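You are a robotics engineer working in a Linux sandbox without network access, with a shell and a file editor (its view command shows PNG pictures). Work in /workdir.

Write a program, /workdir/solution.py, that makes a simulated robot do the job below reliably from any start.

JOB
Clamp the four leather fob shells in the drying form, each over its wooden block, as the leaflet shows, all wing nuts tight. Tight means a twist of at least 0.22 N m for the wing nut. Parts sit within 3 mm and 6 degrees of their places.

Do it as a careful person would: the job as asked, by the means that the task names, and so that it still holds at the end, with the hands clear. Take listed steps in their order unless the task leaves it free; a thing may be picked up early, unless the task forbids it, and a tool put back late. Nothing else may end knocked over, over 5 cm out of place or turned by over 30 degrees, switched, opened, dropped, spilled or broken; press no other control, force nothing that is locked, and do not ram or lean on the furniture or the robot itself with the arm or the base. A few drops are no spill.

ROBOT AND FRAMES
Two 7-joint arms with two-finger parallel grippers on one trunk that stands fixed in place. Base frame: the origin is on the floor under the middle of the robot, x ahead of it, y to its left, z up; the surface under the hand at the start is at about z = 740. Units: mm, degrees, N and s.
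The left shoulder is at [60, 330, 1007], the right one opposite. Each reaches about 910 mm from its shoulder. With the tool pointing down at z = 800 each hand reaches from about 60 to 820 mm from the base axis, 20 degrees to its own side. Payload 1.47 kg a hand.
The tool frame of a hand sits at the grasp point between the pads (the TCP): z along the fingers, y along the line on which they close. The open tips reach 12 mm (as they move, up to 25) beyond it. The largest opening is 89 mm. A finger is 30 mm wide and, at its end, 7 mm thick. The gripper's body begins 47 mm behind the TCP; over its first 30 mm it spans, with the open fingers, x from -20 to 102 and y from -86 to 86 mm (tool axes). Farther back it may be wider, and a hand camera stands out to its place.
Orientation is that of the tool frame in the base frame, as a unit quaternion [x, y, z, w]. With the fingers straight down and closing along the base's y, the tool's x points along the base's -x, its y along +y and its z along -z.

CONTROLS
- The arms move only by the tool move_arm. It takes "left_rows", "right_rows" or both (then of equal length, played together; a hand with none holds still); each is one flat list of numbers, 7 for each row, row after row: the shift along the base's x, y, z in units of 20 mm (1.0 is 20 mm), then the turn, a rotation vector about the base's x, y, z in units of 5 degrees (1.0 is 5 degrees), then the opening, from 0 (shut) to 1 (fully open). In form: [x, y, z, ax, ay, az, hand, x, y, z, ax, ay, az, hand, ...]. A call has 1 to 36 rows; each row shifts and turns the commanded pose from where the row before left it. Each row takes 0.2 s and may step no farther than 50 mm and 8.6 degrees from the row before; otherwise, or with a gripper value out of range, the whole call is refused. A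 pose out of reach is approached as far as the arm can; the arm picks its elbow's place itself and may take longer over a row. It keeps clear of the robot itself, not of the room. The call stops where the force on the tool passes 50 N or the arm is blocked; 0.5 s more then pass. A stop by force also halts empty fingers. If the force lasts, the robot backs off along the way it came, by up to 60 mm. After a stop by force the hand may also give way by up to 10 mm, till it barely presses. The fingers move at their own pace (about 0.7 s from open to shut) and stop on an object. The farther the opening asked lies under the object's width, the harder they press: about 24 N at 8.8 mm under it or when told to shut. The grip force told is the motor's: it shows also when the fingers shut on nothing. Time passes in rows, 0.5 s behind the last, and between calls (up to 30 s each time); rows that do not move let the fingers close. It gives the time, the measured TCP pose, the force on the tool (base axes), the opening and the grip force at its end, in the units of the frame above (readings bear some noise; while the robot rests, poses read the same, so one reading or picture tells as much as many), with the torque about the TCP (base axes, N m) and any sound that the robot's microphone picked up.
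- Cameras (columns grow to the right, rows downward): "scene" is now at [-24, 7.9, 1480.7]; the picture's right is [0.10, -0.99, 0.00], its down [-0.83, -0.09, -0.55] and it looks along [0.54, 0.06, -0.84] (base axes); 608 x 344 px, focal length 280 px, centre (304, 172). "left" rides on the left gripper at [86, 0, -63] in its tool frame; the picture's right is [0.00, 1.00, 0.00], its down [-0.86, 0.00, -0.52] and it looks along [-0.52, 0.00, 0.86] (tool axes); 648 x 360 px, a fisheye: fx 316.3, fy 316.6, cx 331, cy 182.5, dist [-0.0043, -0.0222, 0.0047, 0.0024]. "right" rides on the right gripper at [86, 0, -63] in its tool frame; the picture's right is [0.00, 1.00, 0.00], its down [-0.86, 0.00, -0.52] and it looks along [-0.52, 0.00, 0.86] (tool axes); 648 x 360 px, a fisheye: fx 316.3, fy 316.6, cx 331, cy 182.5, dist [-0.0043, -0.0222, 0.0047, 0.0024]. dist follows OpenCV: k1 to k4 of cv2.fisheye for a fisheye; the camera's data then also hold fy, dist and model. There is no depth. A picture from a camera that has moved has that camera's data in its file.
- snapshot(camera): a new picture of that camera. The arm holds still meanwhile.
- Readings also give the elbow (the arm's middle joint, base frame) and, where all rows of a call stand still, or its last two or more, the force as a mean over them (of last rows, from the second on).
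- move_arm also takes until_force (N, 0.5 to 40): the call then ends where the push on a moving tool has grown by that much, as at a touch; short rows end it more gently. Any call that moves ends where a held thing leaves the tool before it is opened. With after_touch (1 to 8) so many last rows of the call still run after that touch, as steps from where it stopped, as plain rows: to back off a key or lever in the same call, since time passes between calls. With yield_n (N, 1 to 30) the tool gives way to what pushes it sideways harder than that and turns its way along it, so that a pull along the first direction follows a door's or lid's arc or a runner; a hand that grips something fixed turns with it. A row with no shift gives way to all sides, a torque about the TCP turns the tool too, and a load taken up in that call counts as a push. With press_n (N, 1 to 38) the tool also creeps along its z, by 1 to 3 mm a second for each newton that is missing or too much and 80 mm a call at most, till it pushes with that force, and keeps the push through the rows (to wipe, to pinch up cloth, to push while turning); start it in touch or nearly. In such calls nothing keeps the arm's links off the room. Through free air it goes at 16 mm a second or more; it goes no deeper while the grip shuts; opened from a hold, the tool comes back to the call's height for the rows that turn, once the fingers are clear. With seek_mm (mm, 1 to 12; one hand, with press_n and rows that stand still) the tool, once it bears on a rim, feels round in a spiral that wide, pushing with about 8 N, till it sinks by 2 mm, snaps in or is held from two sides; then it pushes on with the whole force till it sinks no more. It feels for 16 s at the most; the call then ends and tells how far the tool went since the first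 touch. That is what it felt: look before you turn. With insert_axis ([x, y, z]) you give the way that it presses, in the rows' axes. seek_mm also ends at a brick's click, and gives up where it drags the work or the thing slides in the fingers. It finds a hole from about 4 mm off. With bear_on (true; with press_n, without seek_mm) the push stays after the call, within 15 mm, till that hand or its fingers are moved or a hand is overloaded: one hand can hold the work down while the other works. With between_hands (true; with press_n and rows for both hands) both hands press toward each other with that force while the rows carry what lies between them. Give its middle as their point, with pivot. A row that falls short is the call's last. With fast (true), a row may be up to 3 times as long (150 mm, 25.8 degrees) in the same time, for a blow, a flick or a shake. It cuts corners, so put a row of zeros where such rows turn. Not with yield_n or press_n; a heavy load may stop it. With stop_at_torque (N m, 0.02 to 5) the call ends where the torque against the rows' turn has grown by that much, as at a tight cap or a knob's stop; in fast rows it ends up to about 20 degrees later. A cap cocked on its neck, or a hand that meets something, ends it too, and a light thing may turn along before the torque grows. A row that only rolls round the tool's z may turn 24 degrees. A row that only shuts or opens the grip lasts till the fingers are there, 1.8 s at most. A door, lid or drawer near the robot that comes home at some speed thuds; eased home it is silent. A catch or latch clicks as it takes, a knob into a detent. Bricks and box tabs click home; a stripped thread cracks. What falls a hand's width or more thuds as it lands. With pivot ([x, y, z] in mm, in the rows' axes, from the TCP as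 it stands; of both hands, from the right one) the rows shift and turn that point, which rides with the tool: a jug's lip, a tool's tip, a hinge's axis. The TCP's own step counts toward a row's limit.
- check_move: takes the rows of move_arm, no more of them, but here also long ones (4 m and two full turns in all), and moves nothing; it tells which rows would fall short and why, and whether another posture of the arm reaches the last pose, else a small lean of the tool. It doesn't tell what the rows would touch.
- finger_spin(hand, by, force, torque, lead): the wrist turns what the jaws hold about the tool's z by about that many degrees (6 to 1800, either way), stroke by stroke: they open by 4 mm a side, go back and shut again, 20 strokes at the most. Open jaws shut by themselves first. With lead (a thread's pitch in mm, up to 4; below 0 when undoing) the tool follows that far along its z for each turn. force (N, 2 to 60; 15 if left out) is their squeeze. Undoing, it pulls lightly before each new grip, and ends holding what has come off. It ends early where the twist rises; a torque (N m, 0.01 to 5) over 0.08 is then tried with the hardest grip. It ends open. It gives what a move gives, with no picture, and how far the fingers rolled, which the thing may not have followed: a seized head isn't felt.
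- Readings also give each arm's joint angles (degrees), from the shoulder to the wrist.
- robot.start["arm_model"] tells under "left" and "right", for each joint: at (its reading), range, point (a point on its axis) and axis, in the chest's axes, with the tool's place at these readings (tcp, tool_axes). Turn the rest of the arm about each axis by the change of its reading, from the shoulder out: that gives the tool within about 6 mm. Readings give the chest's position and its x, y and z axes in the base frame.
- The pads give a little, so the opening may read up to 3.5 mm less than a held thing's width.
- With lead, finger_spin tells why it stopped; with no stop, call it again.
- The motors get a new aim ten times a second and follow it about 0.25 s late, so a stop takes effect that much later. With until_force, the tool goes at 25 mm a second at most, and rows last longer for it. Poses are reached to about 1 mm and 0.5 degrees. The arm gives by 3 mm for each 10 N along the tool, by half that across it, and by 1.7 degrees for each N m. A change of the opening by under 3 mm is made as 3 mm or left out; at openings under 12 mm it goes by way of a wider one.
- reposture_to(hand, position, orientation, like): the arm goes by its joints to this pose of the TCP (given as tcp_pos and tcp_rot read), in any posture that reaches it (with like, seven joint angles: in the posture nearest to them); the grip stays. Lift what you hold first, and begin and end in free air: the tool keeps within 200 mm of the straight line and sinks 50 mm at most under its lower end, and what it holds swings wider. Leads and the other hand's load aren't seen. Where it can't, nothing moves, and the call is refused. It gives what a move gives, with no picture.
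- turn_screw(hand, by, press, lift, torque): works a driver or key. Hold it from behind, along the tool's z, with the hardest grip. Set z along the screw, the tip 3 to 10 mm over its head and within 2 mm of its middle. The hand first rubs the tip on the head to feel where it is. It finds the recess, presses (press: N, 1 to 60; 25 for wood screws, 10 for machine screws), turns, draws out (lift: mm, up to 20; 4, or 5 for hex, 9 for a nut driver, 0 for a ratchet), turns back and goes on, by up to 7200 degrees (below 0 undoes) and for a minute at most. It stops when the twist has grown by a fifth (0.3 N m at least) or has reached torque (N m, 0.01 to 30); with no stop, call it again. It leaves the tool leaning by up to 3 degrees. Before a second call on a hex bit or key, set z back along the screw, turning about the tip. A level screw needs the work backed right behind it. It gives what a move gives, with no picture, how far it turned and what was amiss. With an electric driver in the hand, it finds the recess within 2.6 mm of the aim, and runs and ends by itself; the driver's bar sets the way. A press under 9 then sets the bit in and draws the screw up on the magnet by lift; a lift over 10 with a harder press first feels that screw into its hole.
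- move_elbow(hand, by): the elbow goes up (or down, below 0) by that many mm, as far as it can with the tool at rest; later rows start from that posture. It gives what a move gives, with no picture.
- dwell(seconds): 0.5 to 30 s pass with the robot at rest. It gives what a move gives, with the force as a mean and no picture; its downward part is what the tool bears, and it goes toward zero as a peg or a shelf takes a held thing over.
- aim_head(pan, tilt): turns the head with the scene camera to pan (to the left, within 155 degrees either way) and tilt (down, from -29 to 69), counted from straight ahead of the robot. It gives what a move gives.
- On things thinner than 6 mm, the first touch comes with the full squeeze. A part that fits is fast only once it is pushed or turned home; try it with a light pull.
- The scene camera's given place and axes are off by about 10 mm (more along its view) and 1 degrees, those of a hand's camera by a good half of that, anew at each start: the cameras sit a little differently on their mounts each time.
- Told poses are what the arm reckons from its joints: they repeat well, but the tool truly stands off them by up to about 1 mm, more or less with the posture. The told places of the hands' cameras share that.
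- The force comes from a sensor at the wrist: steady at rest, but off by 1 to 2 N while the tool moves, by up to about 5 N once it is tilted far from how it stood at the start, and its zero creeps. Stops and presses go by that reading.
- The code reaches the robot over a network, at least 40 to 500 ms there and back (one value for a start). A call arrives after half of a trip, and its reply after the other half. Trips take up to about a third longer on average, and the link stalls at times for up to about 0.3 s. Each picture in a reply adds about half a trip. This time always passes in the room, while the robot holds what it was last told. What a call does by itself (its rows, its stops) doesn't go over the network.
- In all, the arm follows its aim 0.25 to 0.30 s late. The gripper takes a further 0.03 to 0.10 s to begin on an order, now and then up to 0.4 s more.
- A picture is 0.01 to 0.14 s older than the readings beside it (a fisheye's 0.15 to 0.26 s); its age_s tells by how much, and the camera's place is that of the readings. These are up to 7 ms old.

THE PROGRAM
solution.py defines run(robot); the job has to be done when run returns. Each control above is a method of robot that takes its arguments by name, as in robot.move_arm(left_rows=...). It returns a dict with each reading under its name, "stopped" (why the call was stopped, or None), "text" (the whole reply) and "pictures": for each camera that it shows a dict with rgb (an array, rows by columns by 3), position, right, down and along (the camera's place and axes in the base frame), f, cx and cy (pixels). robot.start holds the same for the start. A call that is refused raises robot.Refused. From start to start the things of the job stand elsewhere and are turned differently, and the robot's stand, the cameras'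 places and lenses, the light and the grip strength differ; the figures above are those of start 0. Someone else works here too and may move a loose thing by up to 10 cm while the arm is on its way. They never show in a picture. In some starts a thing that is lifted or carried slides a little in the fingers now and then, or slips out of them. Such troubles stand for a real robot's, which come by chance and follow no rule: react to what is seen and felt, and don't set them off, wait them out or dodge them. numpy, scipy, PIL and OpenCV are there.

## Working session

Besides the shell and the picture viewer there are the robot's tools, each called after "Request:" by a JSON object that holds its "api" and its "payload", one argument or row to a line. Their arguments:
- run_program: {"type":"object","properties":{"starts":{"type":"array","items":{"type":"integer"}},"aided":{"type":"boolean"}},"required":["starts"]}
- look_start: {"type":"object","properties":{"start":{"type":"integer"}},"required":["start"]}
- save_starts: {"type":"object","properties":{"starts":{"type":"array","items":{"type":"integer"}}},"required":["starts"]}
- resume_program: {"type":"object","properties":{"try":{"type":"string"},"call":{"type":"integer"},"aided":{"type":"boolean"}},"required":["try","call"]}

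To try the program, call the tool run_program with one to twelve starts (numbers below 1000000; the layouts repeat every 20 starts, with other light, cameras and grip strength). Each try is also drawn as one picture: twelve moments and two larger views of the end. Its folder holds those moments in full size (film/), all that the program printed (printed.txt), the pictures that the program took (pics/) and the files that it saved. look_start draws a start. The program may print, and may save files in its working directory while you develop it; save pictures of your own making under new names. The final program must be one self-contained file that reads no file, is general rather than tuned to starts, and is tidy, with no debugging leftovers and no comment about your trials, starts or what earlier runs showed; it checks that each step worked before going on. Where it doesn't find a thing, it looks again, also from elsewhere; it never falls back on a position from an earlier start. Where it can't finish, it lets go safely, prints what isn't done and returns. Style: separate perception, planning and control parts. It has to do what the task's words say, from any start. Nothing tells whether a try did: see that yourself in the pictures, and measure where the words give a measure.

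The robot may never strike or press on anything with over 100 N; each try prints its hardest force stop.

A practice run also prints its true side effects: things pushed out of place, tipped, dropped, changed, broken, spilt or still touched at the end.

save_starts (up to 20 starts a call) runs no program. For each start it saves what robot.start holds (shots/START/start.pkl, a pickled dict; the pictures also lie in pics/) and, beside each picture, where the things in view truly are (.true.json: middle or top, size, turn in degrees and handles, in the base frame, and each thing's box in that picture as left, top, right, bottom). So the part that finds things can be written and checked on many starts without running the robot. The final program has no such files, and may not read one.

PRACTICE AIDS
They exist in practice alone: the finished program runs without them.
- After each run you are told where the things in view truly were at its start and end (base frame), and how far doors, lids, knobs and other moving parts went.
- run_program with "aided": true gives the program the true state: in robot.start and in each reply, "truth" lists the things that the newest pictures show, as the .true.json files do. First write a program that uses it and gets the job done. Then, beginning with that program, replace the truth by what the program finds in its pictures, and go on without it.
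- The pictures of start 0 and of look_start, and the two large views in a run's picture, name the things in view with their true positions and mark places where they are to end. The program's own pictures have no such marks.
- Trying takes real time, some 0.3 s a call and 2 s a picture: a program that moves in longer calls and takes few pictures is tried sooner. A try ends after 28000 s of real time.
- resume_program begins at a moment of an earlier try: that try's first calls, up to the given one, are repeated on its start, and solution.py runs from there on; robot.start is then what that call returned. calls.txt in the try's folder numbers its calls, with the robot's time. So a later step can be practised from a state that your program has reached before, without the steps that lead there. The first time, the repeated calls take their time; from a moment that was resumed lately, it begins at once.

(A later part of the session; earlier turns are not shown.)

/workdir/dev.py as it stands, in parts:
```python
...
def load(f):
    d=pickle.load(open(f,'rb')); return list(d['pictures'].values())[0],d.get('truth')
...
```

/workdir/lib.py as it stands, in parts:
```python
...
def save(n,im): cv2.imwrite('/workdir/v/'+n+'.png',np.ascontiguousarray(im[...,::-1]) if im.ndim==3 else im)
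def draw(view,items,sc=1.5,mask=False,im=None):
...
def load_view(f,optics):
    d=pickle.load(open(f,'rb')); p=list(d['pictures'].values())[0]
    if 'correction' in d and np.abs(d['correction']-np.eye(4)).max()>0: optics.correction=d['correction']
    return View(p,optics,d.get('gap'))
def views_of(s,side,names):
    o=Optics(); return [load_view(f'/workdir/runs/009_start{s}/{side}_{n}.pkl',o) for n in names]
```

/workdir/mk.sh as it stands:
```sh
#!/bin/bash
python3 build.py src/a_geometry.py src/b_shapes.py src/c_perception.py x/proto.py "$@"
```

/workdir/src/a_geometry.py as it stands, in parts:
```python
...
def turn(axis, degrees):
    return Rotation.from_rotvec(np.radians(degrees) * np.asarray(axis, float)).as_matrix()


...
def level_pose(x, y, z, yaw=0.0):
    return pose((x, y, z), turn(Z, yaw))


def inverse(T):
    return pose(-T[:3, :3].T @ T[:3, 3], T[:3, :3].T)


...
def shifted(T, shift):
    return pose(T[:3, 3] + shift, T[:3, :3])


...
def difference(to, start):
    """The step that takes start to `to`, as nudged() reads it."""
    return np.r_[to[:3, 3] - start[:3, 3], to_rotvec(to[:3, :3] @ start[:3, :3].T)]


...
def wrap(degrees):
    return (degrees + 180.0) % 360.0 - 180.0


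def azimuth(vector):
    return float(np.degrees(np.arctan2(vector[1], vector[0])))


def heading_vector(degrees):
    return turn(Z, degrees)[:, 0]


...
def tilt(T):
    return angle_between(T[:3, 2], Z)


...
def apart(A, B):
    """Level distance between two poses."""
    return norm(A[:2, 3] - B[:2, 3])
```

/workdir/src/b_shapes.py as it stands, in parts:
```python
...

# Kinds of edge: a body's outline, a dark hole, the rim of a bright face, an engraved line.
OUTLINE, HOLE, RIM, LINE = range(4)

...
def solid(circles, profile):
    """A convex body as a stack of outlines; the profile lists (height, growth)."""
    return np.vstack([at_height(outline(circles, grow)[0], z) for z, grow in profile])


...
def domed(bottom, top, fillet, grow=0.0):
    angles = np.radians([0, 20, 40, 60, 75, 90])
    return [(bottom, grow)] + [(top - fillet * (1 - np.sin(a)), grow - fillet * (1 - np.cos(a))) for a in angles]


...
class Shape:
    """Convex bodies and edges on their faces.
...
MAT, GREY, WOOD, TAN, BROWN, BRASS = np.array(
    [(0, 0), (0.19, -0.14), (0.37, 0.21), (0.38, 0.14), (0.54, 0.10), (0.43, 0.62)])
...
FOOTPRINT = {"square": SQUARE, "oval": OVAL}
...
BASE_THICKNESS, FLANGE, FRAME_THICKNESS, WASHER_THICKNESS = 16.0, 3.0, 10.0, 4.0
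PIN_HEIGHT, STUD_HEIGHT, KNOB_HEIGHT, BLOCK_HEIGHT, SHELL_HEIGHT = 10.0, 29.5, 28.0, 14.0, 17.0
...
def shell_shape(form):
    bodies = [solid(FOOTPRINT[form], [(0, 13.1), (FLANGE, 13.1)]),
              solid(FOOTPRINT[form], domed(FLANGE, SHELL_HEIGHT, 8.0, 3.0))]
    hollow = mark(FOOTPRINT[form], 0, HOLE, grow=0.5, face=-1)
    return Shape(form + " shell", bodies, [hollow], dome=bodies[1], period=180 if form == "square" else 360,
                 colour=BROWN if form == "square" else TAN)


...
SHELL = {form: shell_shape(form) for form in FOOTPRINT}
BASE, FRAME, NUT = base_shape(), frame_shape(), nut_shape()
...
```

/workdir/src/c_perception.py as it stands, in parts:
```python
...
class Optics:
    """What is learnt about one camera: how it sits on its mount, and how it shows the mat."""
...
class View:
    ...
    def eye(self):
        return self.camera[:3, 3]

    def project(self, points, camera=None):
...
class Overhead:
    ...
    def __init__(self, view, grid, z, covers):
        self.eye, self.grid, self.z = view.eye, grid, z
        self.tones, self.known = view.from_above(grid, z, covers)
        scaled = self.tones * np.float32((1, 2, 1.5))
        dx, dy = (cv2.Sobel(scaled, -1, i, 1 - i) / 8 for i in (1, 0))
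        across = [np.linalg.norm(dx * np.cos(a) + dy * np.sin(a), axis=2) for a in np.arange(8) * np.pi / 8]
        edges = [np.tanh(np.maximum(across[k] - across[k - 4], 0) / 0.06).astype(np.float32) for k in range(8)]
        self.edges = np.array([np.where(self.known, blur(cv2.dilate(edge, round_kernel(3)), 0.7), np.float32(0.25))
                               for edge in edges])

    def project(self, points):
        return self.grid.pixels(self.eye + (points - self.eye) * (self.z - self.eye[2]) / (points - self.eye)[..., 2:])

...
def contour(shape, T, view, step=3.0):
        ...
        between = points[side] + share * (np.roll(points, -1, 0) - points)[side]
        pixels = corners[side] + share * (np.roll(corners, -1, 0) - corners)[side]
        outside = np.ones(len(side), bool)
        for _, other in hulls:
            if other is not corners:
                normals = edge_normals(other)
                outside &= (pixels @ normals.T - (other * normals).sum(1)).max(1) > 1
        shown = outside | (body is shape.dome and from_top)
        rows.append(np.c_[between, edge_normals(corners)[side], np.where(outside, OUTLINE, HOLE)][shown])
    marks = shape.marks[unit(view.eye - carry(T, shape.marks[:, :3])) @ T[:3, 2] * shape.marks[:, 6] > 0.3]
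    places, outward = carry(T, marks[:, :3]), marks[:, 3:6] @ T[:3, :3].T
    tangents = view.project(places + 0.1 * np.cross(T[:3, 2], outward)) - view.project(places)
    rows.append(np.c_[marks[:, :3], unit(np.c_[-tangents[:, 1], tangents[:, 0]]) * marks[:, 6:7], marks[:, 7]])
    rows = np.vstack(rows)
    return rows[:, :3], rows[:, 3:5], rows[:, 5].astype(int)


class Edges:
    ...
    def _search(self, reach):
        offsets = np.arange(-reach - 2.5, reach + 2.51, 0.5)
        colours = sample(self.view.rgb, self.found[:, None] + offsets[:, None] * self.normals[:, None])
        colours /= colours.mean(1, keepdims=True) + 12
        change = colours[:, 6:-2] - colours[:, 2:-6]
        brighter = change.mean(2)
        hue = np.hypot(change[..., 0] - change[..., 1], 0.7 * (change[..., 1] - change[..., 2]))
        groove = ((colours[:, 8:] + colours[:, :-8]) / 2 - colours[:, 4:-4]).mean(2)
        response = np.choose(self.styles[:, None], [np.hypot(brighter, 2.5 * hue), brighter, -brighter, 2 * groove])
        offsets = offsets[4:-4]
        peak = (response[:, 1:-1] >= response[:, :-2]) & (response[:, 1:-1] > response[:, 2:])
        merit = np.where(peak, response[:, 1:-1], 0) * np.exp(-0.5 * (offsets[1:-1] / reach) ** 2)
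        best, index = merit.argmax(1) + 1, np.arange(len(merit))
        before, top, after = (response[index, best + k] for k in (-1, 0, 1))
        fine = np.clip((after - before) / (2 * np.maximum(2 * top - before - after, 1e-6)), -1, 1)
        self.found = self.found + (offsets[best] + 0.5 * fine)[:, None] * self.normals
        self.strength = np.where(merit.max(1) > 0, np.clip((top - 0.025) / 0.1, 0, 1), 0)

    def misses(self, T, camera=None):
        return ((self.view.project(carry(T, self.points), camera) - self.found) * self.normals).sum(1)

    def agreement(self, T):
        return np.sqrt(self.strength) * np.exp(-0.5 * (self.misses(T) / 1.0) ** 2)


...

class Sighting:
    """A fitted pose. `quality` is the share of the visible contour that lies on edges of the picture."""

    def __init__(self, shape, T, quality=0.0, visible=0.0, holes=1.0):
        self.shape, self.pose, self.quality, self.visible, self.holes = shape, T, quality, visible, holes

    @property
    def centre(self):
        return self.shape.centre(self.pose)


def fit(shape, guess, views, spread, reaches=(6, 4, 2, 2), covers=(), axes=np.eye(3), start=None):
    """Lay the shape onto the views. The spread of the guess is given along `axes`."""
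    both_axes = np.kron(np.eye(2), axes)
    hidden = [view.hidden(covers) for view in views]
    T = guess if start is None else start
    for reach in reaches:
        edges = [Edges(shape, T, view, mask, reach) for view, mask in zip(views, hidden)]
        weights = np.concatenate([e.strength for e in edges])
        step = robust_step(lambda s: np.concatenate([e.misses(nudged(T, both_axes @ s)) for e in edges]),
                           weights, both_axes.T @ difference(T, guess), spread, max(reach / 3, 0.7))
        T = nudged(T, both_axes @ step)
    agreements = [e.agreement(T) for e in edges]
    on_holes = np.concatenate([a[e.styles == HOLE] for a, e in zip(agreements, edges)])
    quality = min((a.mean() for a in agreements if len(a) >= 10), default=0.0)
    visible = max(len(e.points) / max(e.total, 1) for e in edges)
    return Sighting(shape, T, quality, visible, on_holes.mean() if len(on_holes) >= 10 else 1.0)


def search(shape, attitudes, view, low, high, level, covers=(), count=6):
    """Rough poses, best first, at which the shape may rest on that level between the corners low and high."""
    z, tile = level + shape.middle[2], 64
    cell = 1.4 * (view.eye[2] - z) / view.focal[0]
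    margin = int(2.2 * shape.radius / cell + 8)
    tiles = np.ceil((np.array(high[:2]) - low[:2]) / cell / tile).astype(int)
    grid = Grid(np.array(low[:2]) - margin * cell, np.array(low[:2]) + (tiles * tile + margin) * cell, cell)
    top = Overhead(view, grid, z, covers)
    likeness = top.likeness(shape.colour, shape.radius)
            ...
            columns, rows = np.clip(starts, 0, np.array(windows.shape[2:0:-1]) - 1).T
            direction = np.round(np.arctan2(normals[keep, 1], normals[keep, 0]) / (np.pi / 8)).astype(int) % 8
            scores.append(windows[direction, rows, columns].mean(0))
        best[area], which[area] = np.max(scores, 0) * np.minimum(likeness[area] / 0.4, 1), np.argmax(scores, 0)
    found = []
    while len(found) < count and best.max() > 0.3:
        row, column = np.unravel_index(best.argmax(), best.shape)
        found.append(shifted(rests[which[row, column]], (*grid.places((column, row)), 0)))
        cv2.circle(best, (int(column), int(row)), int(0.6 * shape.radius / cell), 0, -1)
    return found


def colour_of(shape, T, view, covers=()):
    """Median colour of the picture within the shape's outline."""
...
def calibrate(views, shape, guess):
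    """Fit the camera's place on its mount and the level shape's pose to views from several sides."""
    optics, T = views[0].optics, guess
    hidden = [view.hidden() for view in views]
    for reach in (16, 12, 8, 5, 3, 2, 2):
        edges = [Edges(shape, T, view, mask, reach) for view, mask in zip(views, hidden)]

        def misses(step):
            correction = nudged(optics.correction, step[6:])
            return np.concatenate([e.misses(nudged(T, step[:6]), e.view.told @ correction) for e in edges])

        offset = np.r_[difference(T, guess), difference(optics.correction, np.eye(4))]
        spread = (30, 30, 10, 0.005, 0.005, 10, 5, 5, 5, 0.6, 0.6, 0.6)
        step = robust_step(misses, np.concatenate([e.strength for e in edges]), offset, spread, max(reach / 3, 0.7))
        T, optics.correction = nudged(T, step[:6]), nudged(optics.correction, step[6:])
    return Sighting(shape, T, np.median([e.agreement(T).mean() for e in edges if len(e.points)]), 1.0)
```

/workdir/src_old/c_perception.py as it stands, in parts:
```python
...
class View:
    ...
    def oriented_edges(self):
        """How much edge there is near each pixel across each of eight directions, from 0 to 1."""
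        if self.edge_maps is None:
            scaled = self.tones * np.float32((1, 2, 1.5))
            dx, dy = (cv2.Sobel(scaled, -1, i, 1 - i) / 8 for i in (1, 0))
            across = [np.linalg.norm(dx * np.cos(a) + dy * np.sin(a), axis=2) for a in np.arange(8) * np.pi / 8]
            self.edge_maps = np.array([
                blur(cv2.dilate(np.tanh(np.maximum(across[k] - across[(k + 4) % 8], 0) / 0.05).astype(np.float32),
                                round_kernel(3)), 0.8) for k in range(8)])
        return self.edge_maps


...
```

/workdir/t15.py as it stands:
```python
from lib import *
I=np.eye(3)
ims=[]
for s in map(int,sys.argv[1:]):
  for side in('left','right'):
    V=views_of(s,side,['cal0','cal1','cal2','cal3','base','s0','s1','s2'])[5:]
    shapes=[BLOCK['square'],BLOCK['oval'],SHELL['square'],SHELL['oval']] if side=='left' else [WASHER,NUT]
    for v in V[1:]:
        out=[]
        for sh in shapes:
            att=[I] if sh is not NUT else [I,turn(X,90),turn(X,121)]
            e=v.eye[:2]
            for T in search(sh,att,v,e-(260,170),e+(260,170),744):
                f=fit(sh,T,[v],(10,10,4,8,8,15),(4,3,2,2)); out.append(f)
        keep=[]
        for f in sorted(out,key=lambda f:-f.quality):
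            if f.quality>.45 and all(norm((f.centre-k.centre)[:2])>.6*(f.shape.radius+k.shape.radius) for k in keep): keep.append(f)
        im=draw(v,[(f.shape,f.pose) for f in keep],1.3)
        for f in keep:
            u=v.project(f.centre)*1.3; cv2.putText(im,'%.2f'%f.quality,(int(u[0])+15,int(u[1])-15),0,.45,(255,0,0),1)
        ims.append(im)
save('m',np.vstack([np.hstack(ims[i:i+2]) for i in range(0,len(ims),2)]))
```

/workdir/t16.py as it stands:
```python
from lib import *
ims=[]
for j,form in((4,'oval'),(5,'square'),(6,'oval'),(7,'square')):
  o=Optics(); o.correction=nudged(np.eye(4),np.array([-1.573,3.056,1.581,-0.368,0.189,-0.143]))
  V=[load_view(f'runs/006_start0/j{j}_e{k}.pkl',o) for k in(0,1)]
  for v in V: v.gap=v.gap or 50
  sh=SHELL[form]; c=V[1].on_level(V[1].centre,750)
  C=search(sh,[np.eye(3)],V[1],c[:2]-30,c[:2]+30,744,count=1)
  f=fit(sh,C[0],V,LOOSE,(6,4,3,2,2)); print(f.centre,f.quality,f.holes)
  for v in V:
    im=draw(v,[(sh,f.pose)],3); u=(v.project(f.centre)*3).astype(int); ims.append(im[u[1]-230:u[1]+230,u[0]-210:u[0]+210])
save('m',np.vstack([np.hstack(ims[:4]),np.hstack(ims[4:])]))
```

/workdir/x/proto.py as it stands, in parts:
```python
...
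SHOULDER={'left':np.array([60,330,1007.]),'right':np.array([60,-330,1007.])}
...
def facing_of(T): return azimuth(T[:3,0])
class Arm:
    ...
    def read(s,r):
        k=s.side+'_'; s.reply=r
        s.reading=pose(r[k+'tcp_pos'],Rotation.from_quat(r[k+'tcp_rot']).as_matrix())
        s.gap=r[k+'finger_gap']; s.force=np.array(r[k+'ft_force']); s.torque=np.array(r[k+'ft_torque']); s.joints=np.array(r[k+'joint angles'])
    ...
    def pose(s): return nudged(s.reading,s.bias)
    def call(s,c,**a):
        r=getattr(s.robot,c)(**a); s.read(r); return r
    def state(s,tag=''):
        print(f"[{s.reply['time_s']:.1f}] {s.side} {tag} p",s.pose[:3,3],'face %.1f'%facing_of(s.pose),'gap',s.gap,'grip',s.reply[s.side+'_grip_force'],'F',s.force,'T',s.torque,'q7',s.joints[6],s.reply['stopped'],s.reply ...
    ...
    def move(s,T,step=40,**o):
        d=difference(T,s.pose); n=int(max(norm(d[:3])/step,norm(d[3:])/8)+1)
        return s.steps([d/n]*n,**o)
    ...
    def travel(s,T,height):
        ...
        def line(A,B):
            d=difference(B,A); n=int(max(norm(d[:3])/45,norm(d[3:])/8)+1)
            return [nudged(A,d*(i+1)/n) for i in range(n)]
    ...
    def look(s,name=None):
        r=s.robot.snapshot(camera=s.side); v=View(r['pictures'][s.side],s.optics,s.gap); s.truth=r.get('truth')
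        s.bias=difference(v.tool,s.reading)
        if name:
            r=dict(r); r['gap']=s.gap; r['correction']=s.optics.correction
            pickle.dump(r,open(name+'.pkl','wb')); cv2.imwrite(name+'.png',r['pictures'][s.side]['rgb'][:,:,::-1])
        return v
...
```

View /workdir/v/m.png

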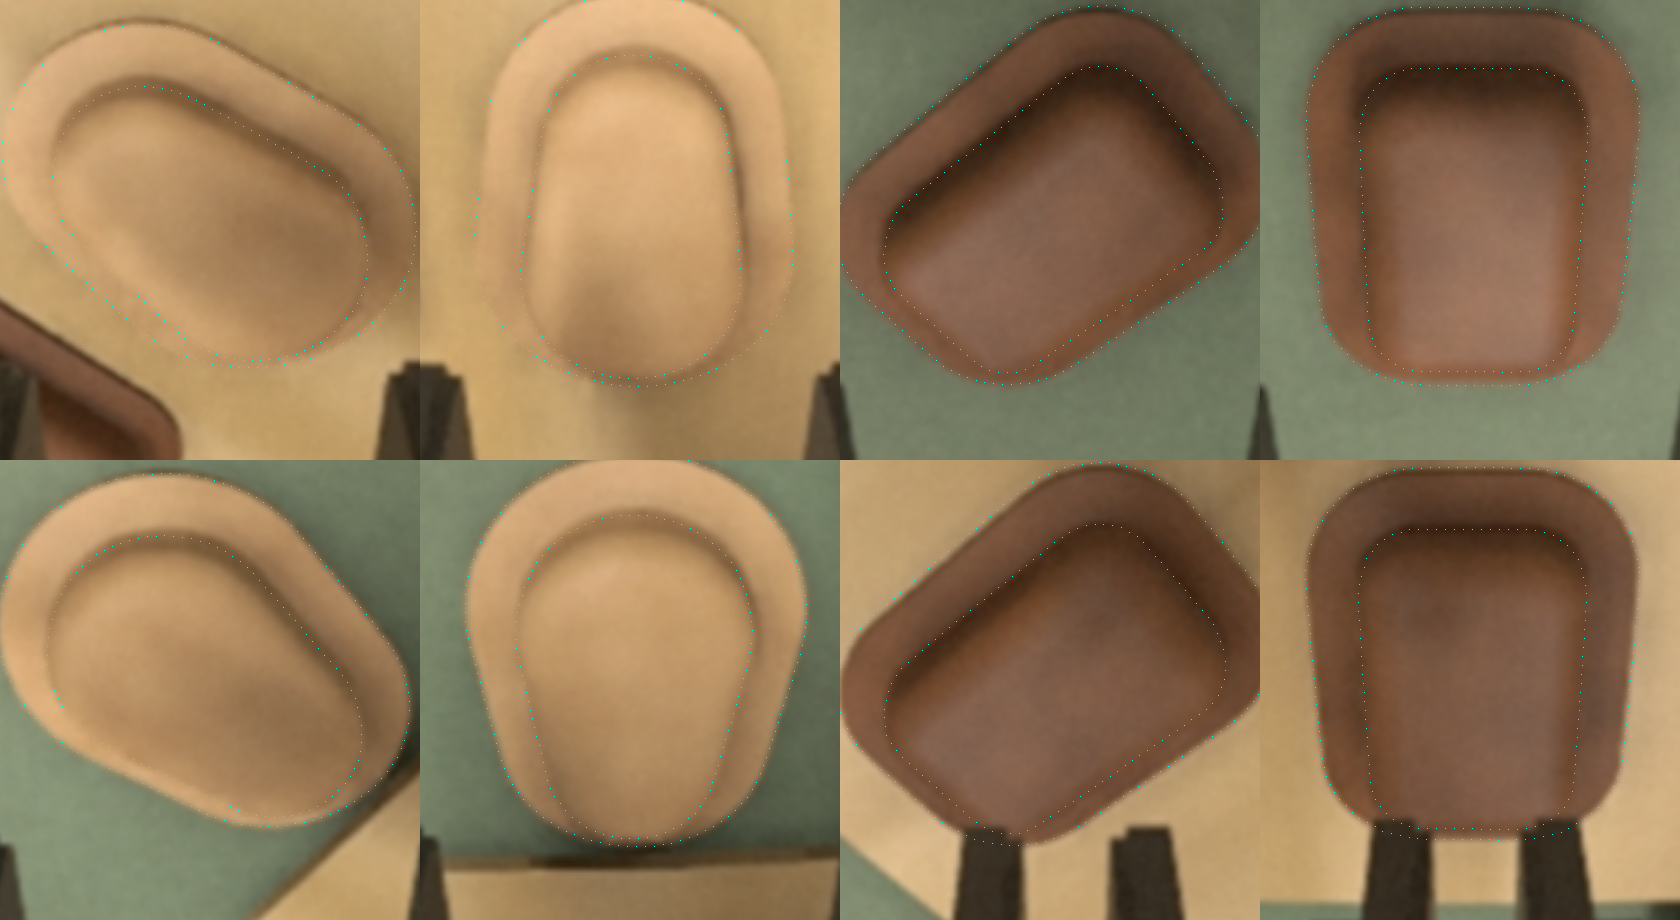

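```bash
cd /workdir; python3 - <<'E'
p='src/c_perception.py'; s=open(p).read()
s=s.replace("np.where(outside, OUTLINE, HOLE)][shown])","np.where(outside, OUTLINE, SHADE)][shown])")
s=s.replace('''        response = np.choose(self.styles[:, None], [np.hypot(brighter, 2.5 * hue), brighter, -brighter, 2 * groove])
''','''        response = np.choose(self.styles[:, None], [np.hypot(brighter, 3 * hue), -brighter, 2 * groove,
                                                    brighter, (colours[:, 8:] - colours[:, :-8]).mean(2)])
''')
s=s.replace('''        return np.sqrt(self.strength) * np.exp(-0.5 * (self.misses(T) / 1.0) ** 2)''','''        return np.sqrt(self.strength) * np.exp(-0.5 * (self.misses(T) / np.where(self.styles == SHADE, 2, 1)) ** 2)''')
s=s.replace("weights = np.concatenate([e.strength for e in edges])","weights = np.concatenate([e.strength * np.where(e.styles == SHADE, 0.15, 1) for e in edges])")
a=s.index("class Sighting"); b=s.index("def fit(")
s=s[:a]+'''class Sighting:
    """A fitted pose, with the shares of its outer and inner contour that lie on edges of the pictures."""

    def __init__(self, shape, T, quality=0.0, detail=0.0, visible=0.0):
        self.shape, self.pose, self.quality, self.detail, self.visible = shape, T, quality, detail, visible

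    @property
    def centre(self):
        return self.shape.centre(self.pose)

    @property
    def merit(self):
        return self.quality * (0.6 + 0.4 * self.detail) * min(self.visible + 0.4, 1)


'''+s[b:]
a=s.index("    agreements = [e.agreement(T) for e in edges]"); b=s.index("def search(")
s=s[:a]+'''    agreements = [e.agreement(T) for e in edges]
    outer = [a[e.styles < HOLE] for a, e in zip(agreements, edges)]
    inner = np.concatenate([a[e.styles >= HOLE] for a, e in zip(agreements, edges)])
    return Sighting(shape, T, min((a.mean() for a in outer if len(a) >= 10), default=0.0),
                    inner.mean() if len(inner) >= 10 else 0.8, max(len(e.points) / max(e.total, 1) for e in edges))


'''+s[b:]
s=s.replace("for e in edges if len(e.points)]), 1.0)","for e in edges if len(e.points)]), 1.0, 1.0)")
open(p,'w').write(s)
p='src/b_shapes.py'; s=open(p).read()
s=s.replace('''# Kinds of edge: a body's outline, a dark hole, the rim of a bright face, an engraved line.
OUTLINE, HOLE, RIM, LINE = range(4)''','''# Kinds of edge: a body's outline, the rim of a bright face, an engraved line, a dark hole, a shaded wall.
OUTLINE, RIM, LINE, HOLE, SHADE = range(5)''')
s=s.replace("solid(FOOTPRINT[form], domed(FLANGE, SHELL_HEIGHT, 8.0, 3.0))]","solid(FOOTPRINT[form], [(FLANGE, 4.3)] + domed(FLANGE, SHELL_HEIGHT, 8.0, 3.0))]")
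open(p,'w').write(s)
E
sed -i 's/f.holes/f.detail/g' t16.py t15.py; sed -i 's/f.m=f.quality.*; out/f.m=f.merit; out/' t14.py; python3 t16.py;(python3 t14.py 21 22 23 24 25 26 > v/a.txt &) ; python3 t14.py 27 28 29 30 31 32 > v/b.txt; sleep 5; grep left v/a.txt v/b.txt
```

```text
[465.07 324.13 754.35] 0.8128136542358428 0.4855049514529449
[721.25 248.01 747.72] 0.898821185922098 0.6132214175442873
[324.31 429.33 748.98] 0.9322284327038742 0.6843989939530474
[393.21 326.21 754.66] 0.8799887273765068 0.6435622295298965
v/a.txt:21 left ob0.96/0.05 sb0.93/0.04 ob0.92/0.01 sb0.82/0.01 ss0.81/0.03 ss0.80/0.01 os0.66/0.01
v/a.txt:22 left ob0.97/0.06 sb0.95/0.01 ob0.94/0.05 sb0.93/0.03 ss0.83/0.01 ss0.80/0.01 os0.75/0.04 os0.64/0.03
v/a.txt:23 left sb0.95/0.05 ob0.94/0.02 ob0.93/0.02 ss0.80/0.04 ss0.79/0.01 sb0.76/0.05 os0.68/0.04 os0.60/0.04
v/a.txt:24 left ob0.93/0.02 sb0.91/0.01 ob0.90/0.01 sb0.88/0.06 ss0.82/0.02 os0.81/0.03 ss0.80/0.01 os0.65/0.02
v/a.txt:25 left ob0.98/0.03 ob0.96/0.02 sb0.96/0.04 sb0.89/0.01 ss0.85/0.03 ss0.84/0.01 os0.77/0.01 os0.70/0.01
v/a.txt:26 left sb0.97/0.04 ob0.96/0.03 ob0.96/0.02 ss0.87/0.03 ss0.83/0.02 sb0.80/0.02 os0.79/0.01 os0.67/0.01
v/b.txt:27 left ob0.98/0.04 sb0.97/0.02 ob0.93/0.03 sb0.93/0.04 ss0.82/0.03 ss0.80/0.03 os0.75/0.01 os0.71/0.02
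v/b.txt:28 left ob0.98/0.04 sb0.98/0.03 ob0.96/0.03 sb0.88/0.02 ss0.87/0.02 ss0.84/0.04 os0.79/0.01 os0.71/0.01
v/b.txt:29 left ob0.97/0.04 ob0.97/0.02 sb0.89/0.04 ss0.82/0.02 ss0.81/0.01 sb0.79/0.01 os0.72/0.01 os0.68/0.01
v/b.txt:30 left ob0.97/0.06 ob0.97/0.04 sb0.96/0.06 ss0.84/0.00 ss0.80/0.01 sb0.79/0.04 os0.74/0.01 os0.71/0.03
v/b.txt:31 left ob0.98/0.05 ob0.96/0.05 sb0.90/0.04 ss0.83/0.02 ss0.82/0.05 sb0.80/0.00 os0.76/0.03 os0.66/0.01
v/b.txt:32 left ob0.96/0.04 sb0.96/0.02 ob0.95/0.01 sb0.91/0.00 ss0.88/0.04 ss0.83/0.02 os0.83/0.03 os0.68/0.01
```

```bash
cd /workdir; cat > t17.py <<'E'
from lib import *
s=21
t=pickle.load(open(f'v/truth{s}.pk','rb')); t=list(t.values()) if isinstance(t,dict) else t
V=views_of(s,'left',['cal0','cal1','cal2','cal3','base','s0','s1','s2'])[5:]
sh=SHELL['oval']; ims=[]
for x in t:
  if x['name']=='oval leather shell':
    print(x['centre'],x['yaw'])
    for v in V[1:]:
        T=level_pose(0,0,0,x['yaw']); T=shifted(T,np.array(x['centre'])-sh.centre(T))
        f=fit(sh,T,[v],(10,10,4,8,8,15),(4,3,2,2)); print('  from truth',f.centre,f.quality,f.detail,f.visible)
        im=draw(v,[(sh,f.pose)],3); u=(v.project(f.centre)*3).astype(int); im=np.pad(im,((200,200),(200,200),(0,0))); ims.append(im[u[1]:u[1]+400,u[0]:u[0]+400])
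for v in V[1:]:
    e=v.eye[:2]
    for T in search(sh,[np.eye(3)],v,e-(260,170),e+(260,170),744): print(sh.centre(T),azimuth(T[:3,0]))
    print()
save('m',np.hstack(ims))
E
python3 t17.py
```

```text
[416.0, 275.0, 755.0] 90.0
  from truth [415.53 274.14 754.32] 0.8143768107006533 0.5344576326700209 1.0
  from truth [416.97 273.46 753.87] 0.7725068982930215 0.4810549571734956 1.0
[269.0, 241.0, 755.0] 91.0
  from truth [268.27 238.85 754.06] 0.8337391490636034 0.5310104053170223 1.0
  from truth [268.67 237.61 753.23] 0.7134957984533018 0.6290217666115607 0.7788461538461539
[332.   271.75 752.5 ] 87.329376140472
[256.07 241.92 752.5 ] 94.60682415217799
[414.71 273.11 752.5 ] 94.60682415217799
[500.13 275.82 752.5 ] 72.77448011706
[475.73 277.18 752.5 ] 101.88427216388399
[531.32 121.25 752.5 ] -17.95994344981803

[334.65 270.09 752.5 ] -83.10328632159404
[501.64 271.44 752.5 ] -83.10328632159404
[416.11 272.8  752.5 ] 94.72782310050732
[257.26 233.43 752.5 ] 94.72782310050732
[477.2  267.37 752.5 ] 174.88213495478274
[497.56 295.88 752.5 ] 58.29404498492758
```

View /workdir/v/m.png

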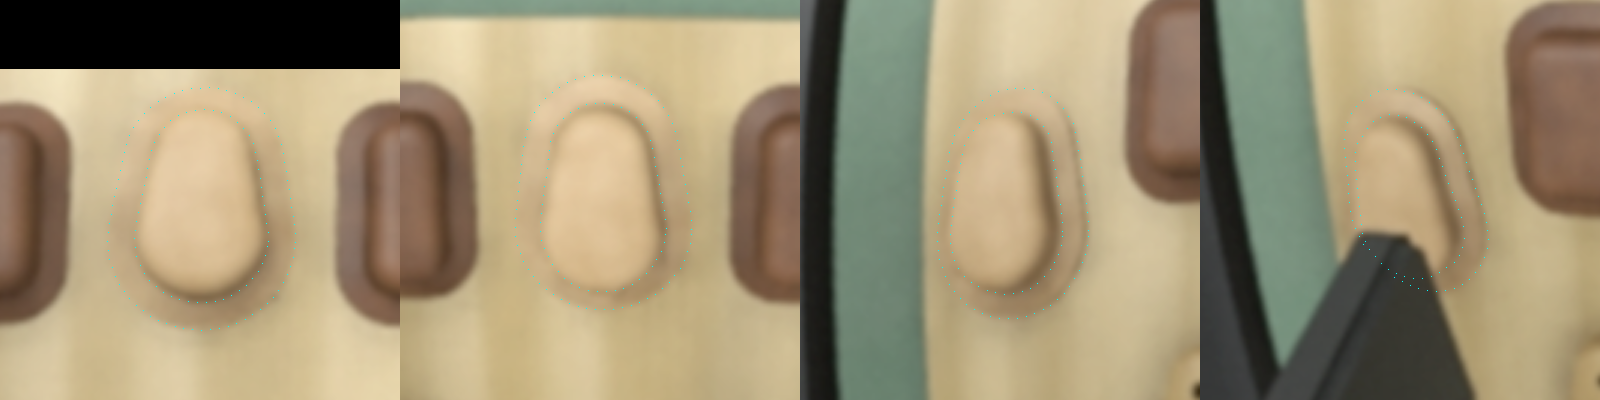

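```bash
cd /workdir; python3 - <<'E'
p='src/c_perception.py'; s=open(p).read()
s=s.replace("np.float32((1, 2, 1.5))","np.float32((1, 3, 2))").replace("0) / 0.06)","0) / 0.05)")
s=s.replace("int(0.6 * shape.radius / cell), 0, -1)","int(0.2 * shape.radius / cell + 2), 0, -1)").replace("covers=(), count=6)","covers=(), count=16)")
open(p,'w').write(s)
E
cat > t18.py <<'E'
from lib import *
def tr(s):
    t=pickle.load(open(f'v/truth{s}.pk','rb')); return list(t.values()) if isinstance(t,dict) else t
def leaf(run,h): 
    return Shape('leaflet',[np.array([(x,y,z) for y in(-210,210) for x,z in((0,0),(run,h))],float)],colour=GREY)
ims=[]
for s in range(21,33):
    v=load_view(f'runs/009_start{s}/scene.pkl',Optics()); v.gap=None
    res=[]; t0=time.time()
    for sh,name in((FRAME,'clamp frame'),(BASE,'drying form base')):
        C=search(sh,[np.eye(3)],v,(150,-400),(950,400),740,count=8)
        F=[fit(sh,T,[v],(15,15,1,.1,.1,6),(3,2,2)) for T in C]; F.sort(key=lambda f:-f.merit); f=F[0]; res.append(f)
        t=[x for x in tr(s) if x['name']==name][0]
        print(s,sh.name,(f.centre[:2]-t['centre'][:2]).round(),'%.1f'%(wrap(2*(azimuth(f.pose[:3,0])-t['yaw']))/2),'m %.2f'%f.merit,[round(g.merit,2) for g in F if apart(g.pose,f.pose)>30][:1],colour_of(sh,f.pose,v),end=' | ')
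    sh=leaf(150,265)
    C=search(sh,[np.eye(3)],v,(450,-400),(1200,400),740,count=8)
    F=[fit(sh,T,[v],(25,25,1,.1,.1,6),(8,5,3,2)) for T in C]; F.sort(key=lambda f:-f.merit); f=F[0]; res.append(f)
    B=res[1].pose if res[1].pose[0,1]>0 else res[1].pose@level_pose(0,0,0,180)
    print('leaf %.2f'%f.merit,(inverse(B)@f.pose)[:2,3].round(),round(azimuth((inverse(B)@f.pose)[:3,0])),'t %.1f'%(time.time()-t0))
    ims.append(draw(v,[(f.shape,f.pose) for f in res],1.3)[:330,150:700])
save('m',np.vstack([np.hstack(ims[i:i+3]) for i in range(0,12,3)]))
E
python3 t18.py; python3 t14.py 21
```

```text
21 frame [-4.  6.] 1.4 m 0.74 [np.float64(0.4)] [ 0.2  -0.12] | 21 base [-198.   22.] -6.9 m 0.63 [np.float64(0.63)] [ 0.2  -0.11] | leaf 0.72 [-45. 337.] 92 t 2.4
22 frame [ -5. -12.] -0.8 m 0.88 [np.float64(0.46)] [ 0.18 -0.12] | 22 base [ -2. -13.] -0.7 m 0.74 [np.float64(0.53)] [ 0.19 -0.16] | leaf 0.64 [-27. 134.] 81 t 2.4
23 frame [-8.  2.] -0.1 m 0.89 [np.float64(0.34)] [ 0.19 -0.12] | 23 base [-6. -0.] -0.9 m 0.64 [np.float64(0.58)] [ 0.2  -0.16] | leaf 0.65 [-33. 163.] 98 t 1.7
24 frame [ -0. -13.] -0.1 m 0.90 [np.float64(0.32)] [ 0.19 -0.13] | 24 base [ -0. -15.] -0.8 m 0.65 [np.float64(0.51)] [ 0.18 -0.17] | leaf 0.79 [ -5. 161.] 104 t 2.4
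25 frame [-25.   9.] -0.1 m 0.88 [np.float64(0.34)] [ 0.19 -0.12] | 25 base [-22.   8.] -1.1 m 0.69 [np.float64(0.54)] [ 0.18 -0.16] | leaf 0.70 [-32. 160.] 101 t 2.6
26 frame [-21.  11.] 0.7 m 0.83 [np.float64(0.46)] [ 0.19 -0.12] | 26 base [-27.  14.] 0.5 m 0.55 [np.float64(0.45)] [ 0.18 -0.17] | leaf 0.46 [19. 14.] -170 t 1.7
27 frame [15. -6.] -0.5 m 0.91 [np.float64(0.37)] [ 0.19 -0.13] | 27 base [16. -6.] -0.5 m 0.69 [np.float64(0.53)] [ 0.19 -0.16] | leaf 0.75 [-31. 118.] 97 t 1.7
28 frame [-9. 19.] -0.4 m 0.88 [np.float64(0.43)] [ 0.19 -0.12] | 28 base [-13.  21.] -0.2 m 0.72 [np.float64(0.41)] [ 0.18 -0.17] | leaf 0.67 [-55. 152.] 97 t 2.6
29 frame [18.  5.] -0.0 m 0.91 [np.float64(0.43)] [ 0.2  -0.11] | 29 base [20.  6.] 0.2 m 0.78 [np.float64(0.44)] [ 0.2  -0.16] | leaf 0.78 [  3. 133.] 86 t 2.8
30 frame [-7. -9.] 0.8 m 0.88 [np.float64(0.37)] [ 0.17 -0.15] | 30 base [-11.  -6.] 0.7 m 0.57 [np.float64(0.43)] [ 0.17 -0.19] | leaf 0.74 [  9. 132.] 88 t 1.7
31 frame [17. 12.] -1.1 m 0.75 [np.float64(0.47)] [ 0.19 -0.11] | 31 base [10. 12.] -1.6 m 0.55 [np.float64(0.39)] [ 0.19 -0.15] | leaf 0.50 [-53. 408.] -80 t 1.7
32 frame [-14.  16.] 0.0 m 0.81 [np.float64(0.39)] [ 0.2  -0.12] | 32 base [-10.  16.] 0.1 m 0.73 [np.float64(0.56)] [ 0.19 -0.16] | leaf 0.63 [-30. 183.] 106 t 2.5
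21 left ob0.96/0.05 sb0.93/0.04 ob0.92/0.01 ss0.81/0.03 sb0.81/0.01 ss0.80/0.01 os0.68/0.00 os0.66/0.01
21 right w0.95/0.06 w0.95/0.06 w0.94/0.07 w0.92/0.06 !wn0.85/0.06[ 411. -412.] wn0.81/0.05 wn0.75/0.03 !wn0.74/0.02[ 558. -420.] !wn0.70/0.25[ 695. -113.] !wn0.65/0.24[710. -85.] !wn0.60/0.08[ 658. -233.] !wn0.55/0.07[ 697. -139.] !wn0.54/0.07[ 657. -174.] !wn0.49/0.08[ 653. -258.] !wn0.48/0.10[ 707. -218.] !wn0.46/0.10[ 711. -263.]
```

View /workdir/v/m.png

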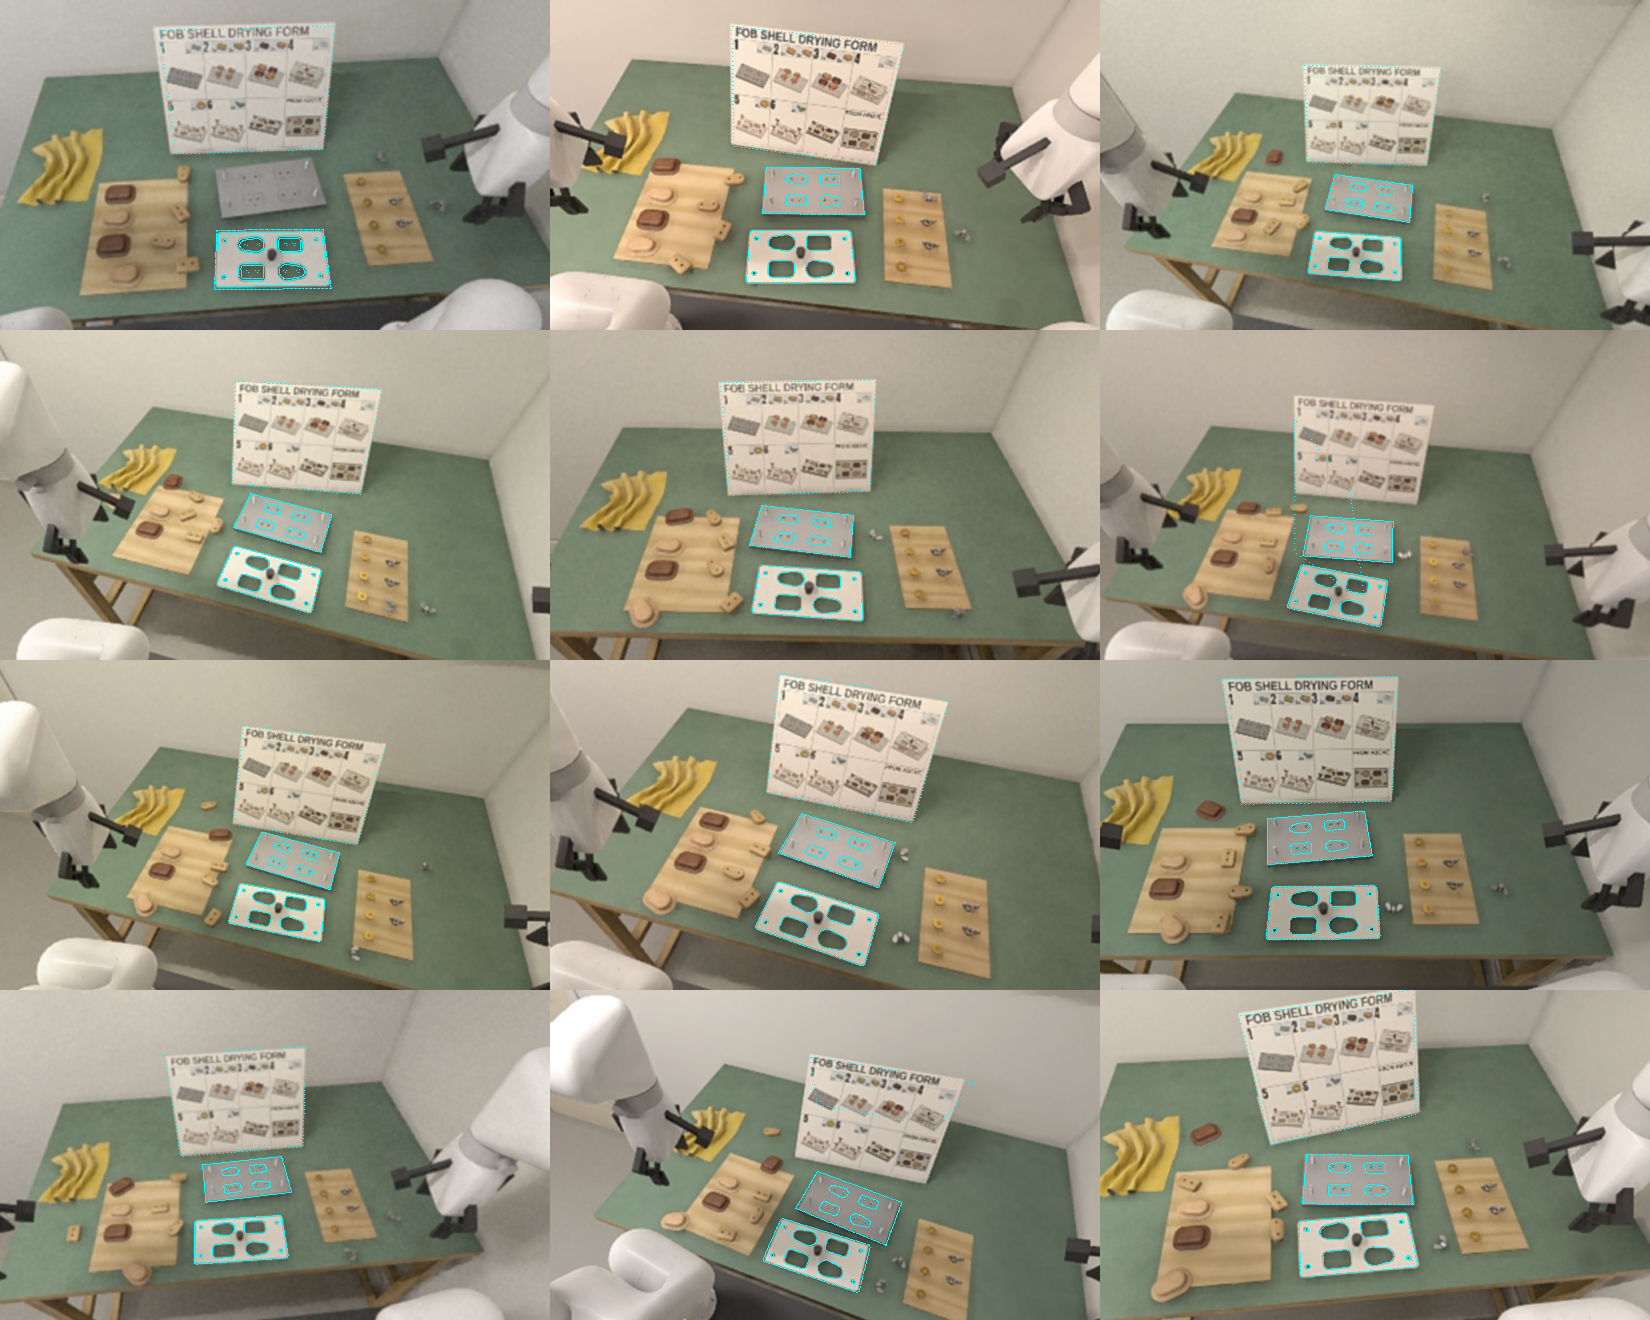

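```bash
cd /workdir; cat > t19.py <<'E'
from lib import *
def leaf(L,W=420): 
    return Shape('leaflet',[np.array([(0,y,z) for y in(-W/2,W/2) for z in(0,L)],float)],colour=GREY)
def tr(s):
    t=pickle.load(open(f'v/truth{s}.pk','rb')); return list(t.values()) if isinstance(t,dict) else t
ims=[]
for s,(dx,dy,yaw) in {22:(-27,134,81),23:(-33,163,98),27:(-31,118,97),29:(3,133,86),30:(9,132,88),32:(-30,183,106)}.items():
    t=[x for x in tr(s) if x['name']=='drying form base'][0]; B=level_pose(*t['centre'][:2],740,t['yaw'])
    V=[views_of(s,side,['cal0','cal1','cal2','cal3','base','s0','s1','s2']) for side in('left','right')]
    V=[V[0][4],V[0][5],V[1][4],V[1][5],V[1][6]]
    T=B@level_pose(dx,dy,0,yaw)@pose((0,0,0),turn(Y,29.5))
    for L,W in ((305,420),(305,412)):
        f=fit(leaf(L,W),T,V,(20,20,10,3,5,5),(14,10,6,4,3,2)); R=inverse(B)@f.pose
        print(s,L,W,R[:3,3],'lean %.1f'%tilt(f.pose),'yaw %.1f'%azimuth(R[:3,0]),'q %.2f'%f.quality)
    if s in(27,29): ims+=[draw(v,[(f.shape,f.pose)],.85) for v in V[:3]]
save('m',np.vstack([np.hstack(ims[i:i+3]) for i in range(0,6,3)]))
E
python3 t19.py
```

```text
22 305 420 [-30.3  133.23   2.92] lean 30.3 yaw 78.7 q 0.81
22 305 412 [-28.63 127.66  11.18] lean 32.2 yaw 80.3 q 0.62
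23 305 420 [-33.88 160.73   3.73] lean 30.4 yaw 98.0 q 0.53
23 305 412 [-35.09 155.3   10.66] lean 28.8 yaw 96.0 q 0.13
27 305 420 [-28.43 114.68   4.53] lean 30.8 yaw 97.0 q 0.58
27 305 412 [-26.23 110.57  11.51] lean 30.5 yaw 98.3 q 0.39
29 305 420 [  3.49 130.48   3.59] lean 30.2 yaw 84.4 q 0.82
29 305 412 [  4.46 125.56  11.21] lean 30.1 yaw 85.6 q 0.36
30 305 420 [  7.7  134.04   5.8 ] lean 30.3 yaw 87.8 q 0.85
30 305 412 [ 10.58 127.15  15.45] lean 32.6 yaw 90.6 q 0.30
32 305 420 [-25.38 180.31   3.19] lean 28.4 yaw 109.2 q 0.62
32 305 412 [-26.22 173.63  10.53] lean 29.1 yaw 106.9 q 0.16
```

View /workdir/v/m.png

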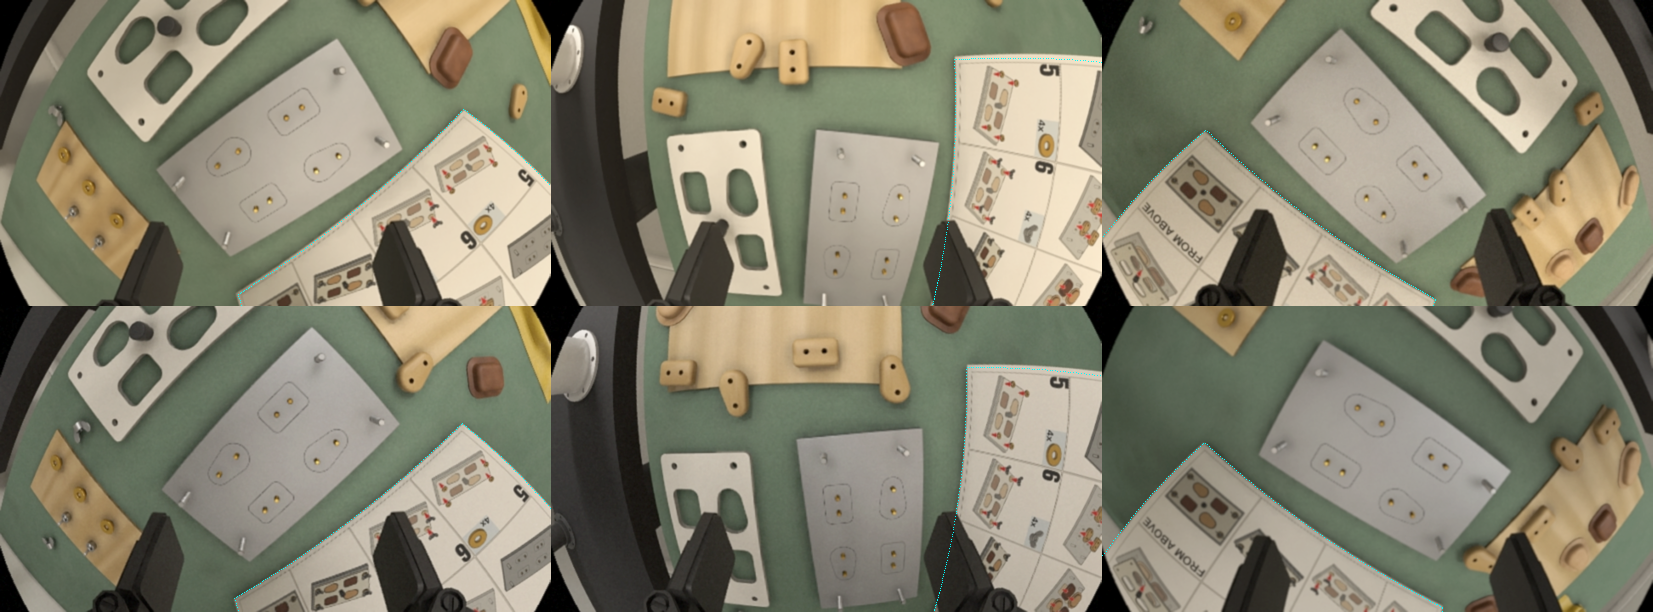

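```bash
cd /workdir; cat > x/e9.py <<'E'
def hp(place,facing,lean=0): return pose(place,turn(Z,facing)@np.diag([1.,-1,-1])@turn(Y,lean))
def run(robot):
    R=Arm(robot,'right'); L=Arm(robot,'left'); print(robot.start['chest position'])
    for a,az in((R,-10),(L,25)):
        sg=1 if a.side=='right' else -1
        T=hp(SHOULDER[a.side]*(1,1,0)+400*heading_vector(az)+(0,0,980),az)
        r=a.call('reposture_to',hand=a.side,position=T[:3,3].tolist(),orientation=Rotation.from_matrix(T[:3,:3]).as_quat().tolist(),like=[sg*az,-15,0,110,0,60,0]); a.state('park'); print(a.joints,r[a.side+'_elbow'])
    def chk(a,T):
        d=difference(T,a.pose); 
        tw=wrap(azimuth(T[:3,1])+90-azimuth(T[:3,3]-SHOULDER[a.side]))+azimuth(T[:3,3]-SHOULDER[a.side])-facing_of(a.pose)
        M=pose(T[:3,3],turn(Z,tw)@a.pose[:3,:3]); rows=[]
        mid=np.array([420,T[1,3],900.])
        rows+=[*((mid-a.pose[:3,3])/20),0,0,tw/5,.5]
        rows+=[*((T[:3,3]+(0,0,60)-mid)/20),*(difference(T,M)[3:]/5),.5]
        rows+=[0,0,-3,0,0,0,.5]
        r=robot.check_move(**{a.side+'_rows':[float(x) for x in rows]})
        return r['text'] if 'short' in r['text'] else 'ok'
    print(robot.check_move(left_rows=[0,0,-1,0,0,0,.5]))
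    for y in (330,200,50):
      for f in (0,-90,90,180):
        out=[]
        for x in (290,260,230,200,170):
            if y==330 and f==180: continue
            t=chk(L,hp((x,y,768),f))
            if t!='ok': out.append((x,t[27:150])); break
        print('L',y,f,out)
    for p,tw in (((330,0),0),((330,-100),0),((270,-50),0),((400,-100),50),((400,-100),-50),((500,-450),20),((450,0),0),((350,100),0),((330,0),-50)):
        az=azimuth(np.array(p)-SHOULDER['right'][:2])
        print('R',p,tw,[chk(R,hp((*p,765),az+tw,l))[27:130] for l in(50,70,85)])
    T=hp((400,-80,860),35,70); R.travel(hp((400,-80,900),35),900); R.move(T); R.state('lean'); print(R.joints,R.reply['right_elbow'])
    r=robot.snapshot(camera='scene'); pickle.dump(dict(r),open('scene.pkl','wb')); cv2.imwrite('scene.png',r['pictures']['scene']['rgb'][:,:,::-1])
    L.travel(hp((420,130,860),-90),900); v=L.look('side')
    L.travel(hp((430,60,900),60,-10),900); v=L.look('side2')
E
./mk.sh x/e9.py; grep -n "until_force\|stop_at_torque" x/e7.py x/e6.py | head; grep -n "stroke" runs/008_start0/printed.txt | head -20
```

```text
x/e7.py:12:    arm.move(tool_for(f,top-3),3,until_force=2); arm.state('touch'); print('at',difference(inverse(f)@arm.pose@H,local))
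x/e7.py:38:                r=R.steps([np.array([0,0,-1.25/16,0,0,-22.5])]*8,stop_at_torque=0.1); brief(r); R.state('stroke'); R.grip(50); R.steps([np.array([0,0,0,0,0,22.5])]*8); R.grip(0); R.state('regrip')
44:   >> fingers rolled: 0.0 | strokes: 0 | stopped: the jaws are shut, and hold nothing {'stopped': 'the jaws are shut, and hold nothing', 'fingers rolled': 0.0, 'strokes': 0}
63:[416.9] right stroke p [ 578.51 -154.21  814.26] face -30.3 gap 38.0 grip 24.3 F [ 0.  -3.1 -0.2] T [ 0.08 -0.06  0.03] q7 29.1 None 
66:[425.3] right stroke p [ 578.41 -153.81  812.96] face -30.4 gap 38.0 grip 23.5 F [-0.1 -3.4  0.1] T [ 0.09 -0.02  0.04] q7 29.3 None 
```

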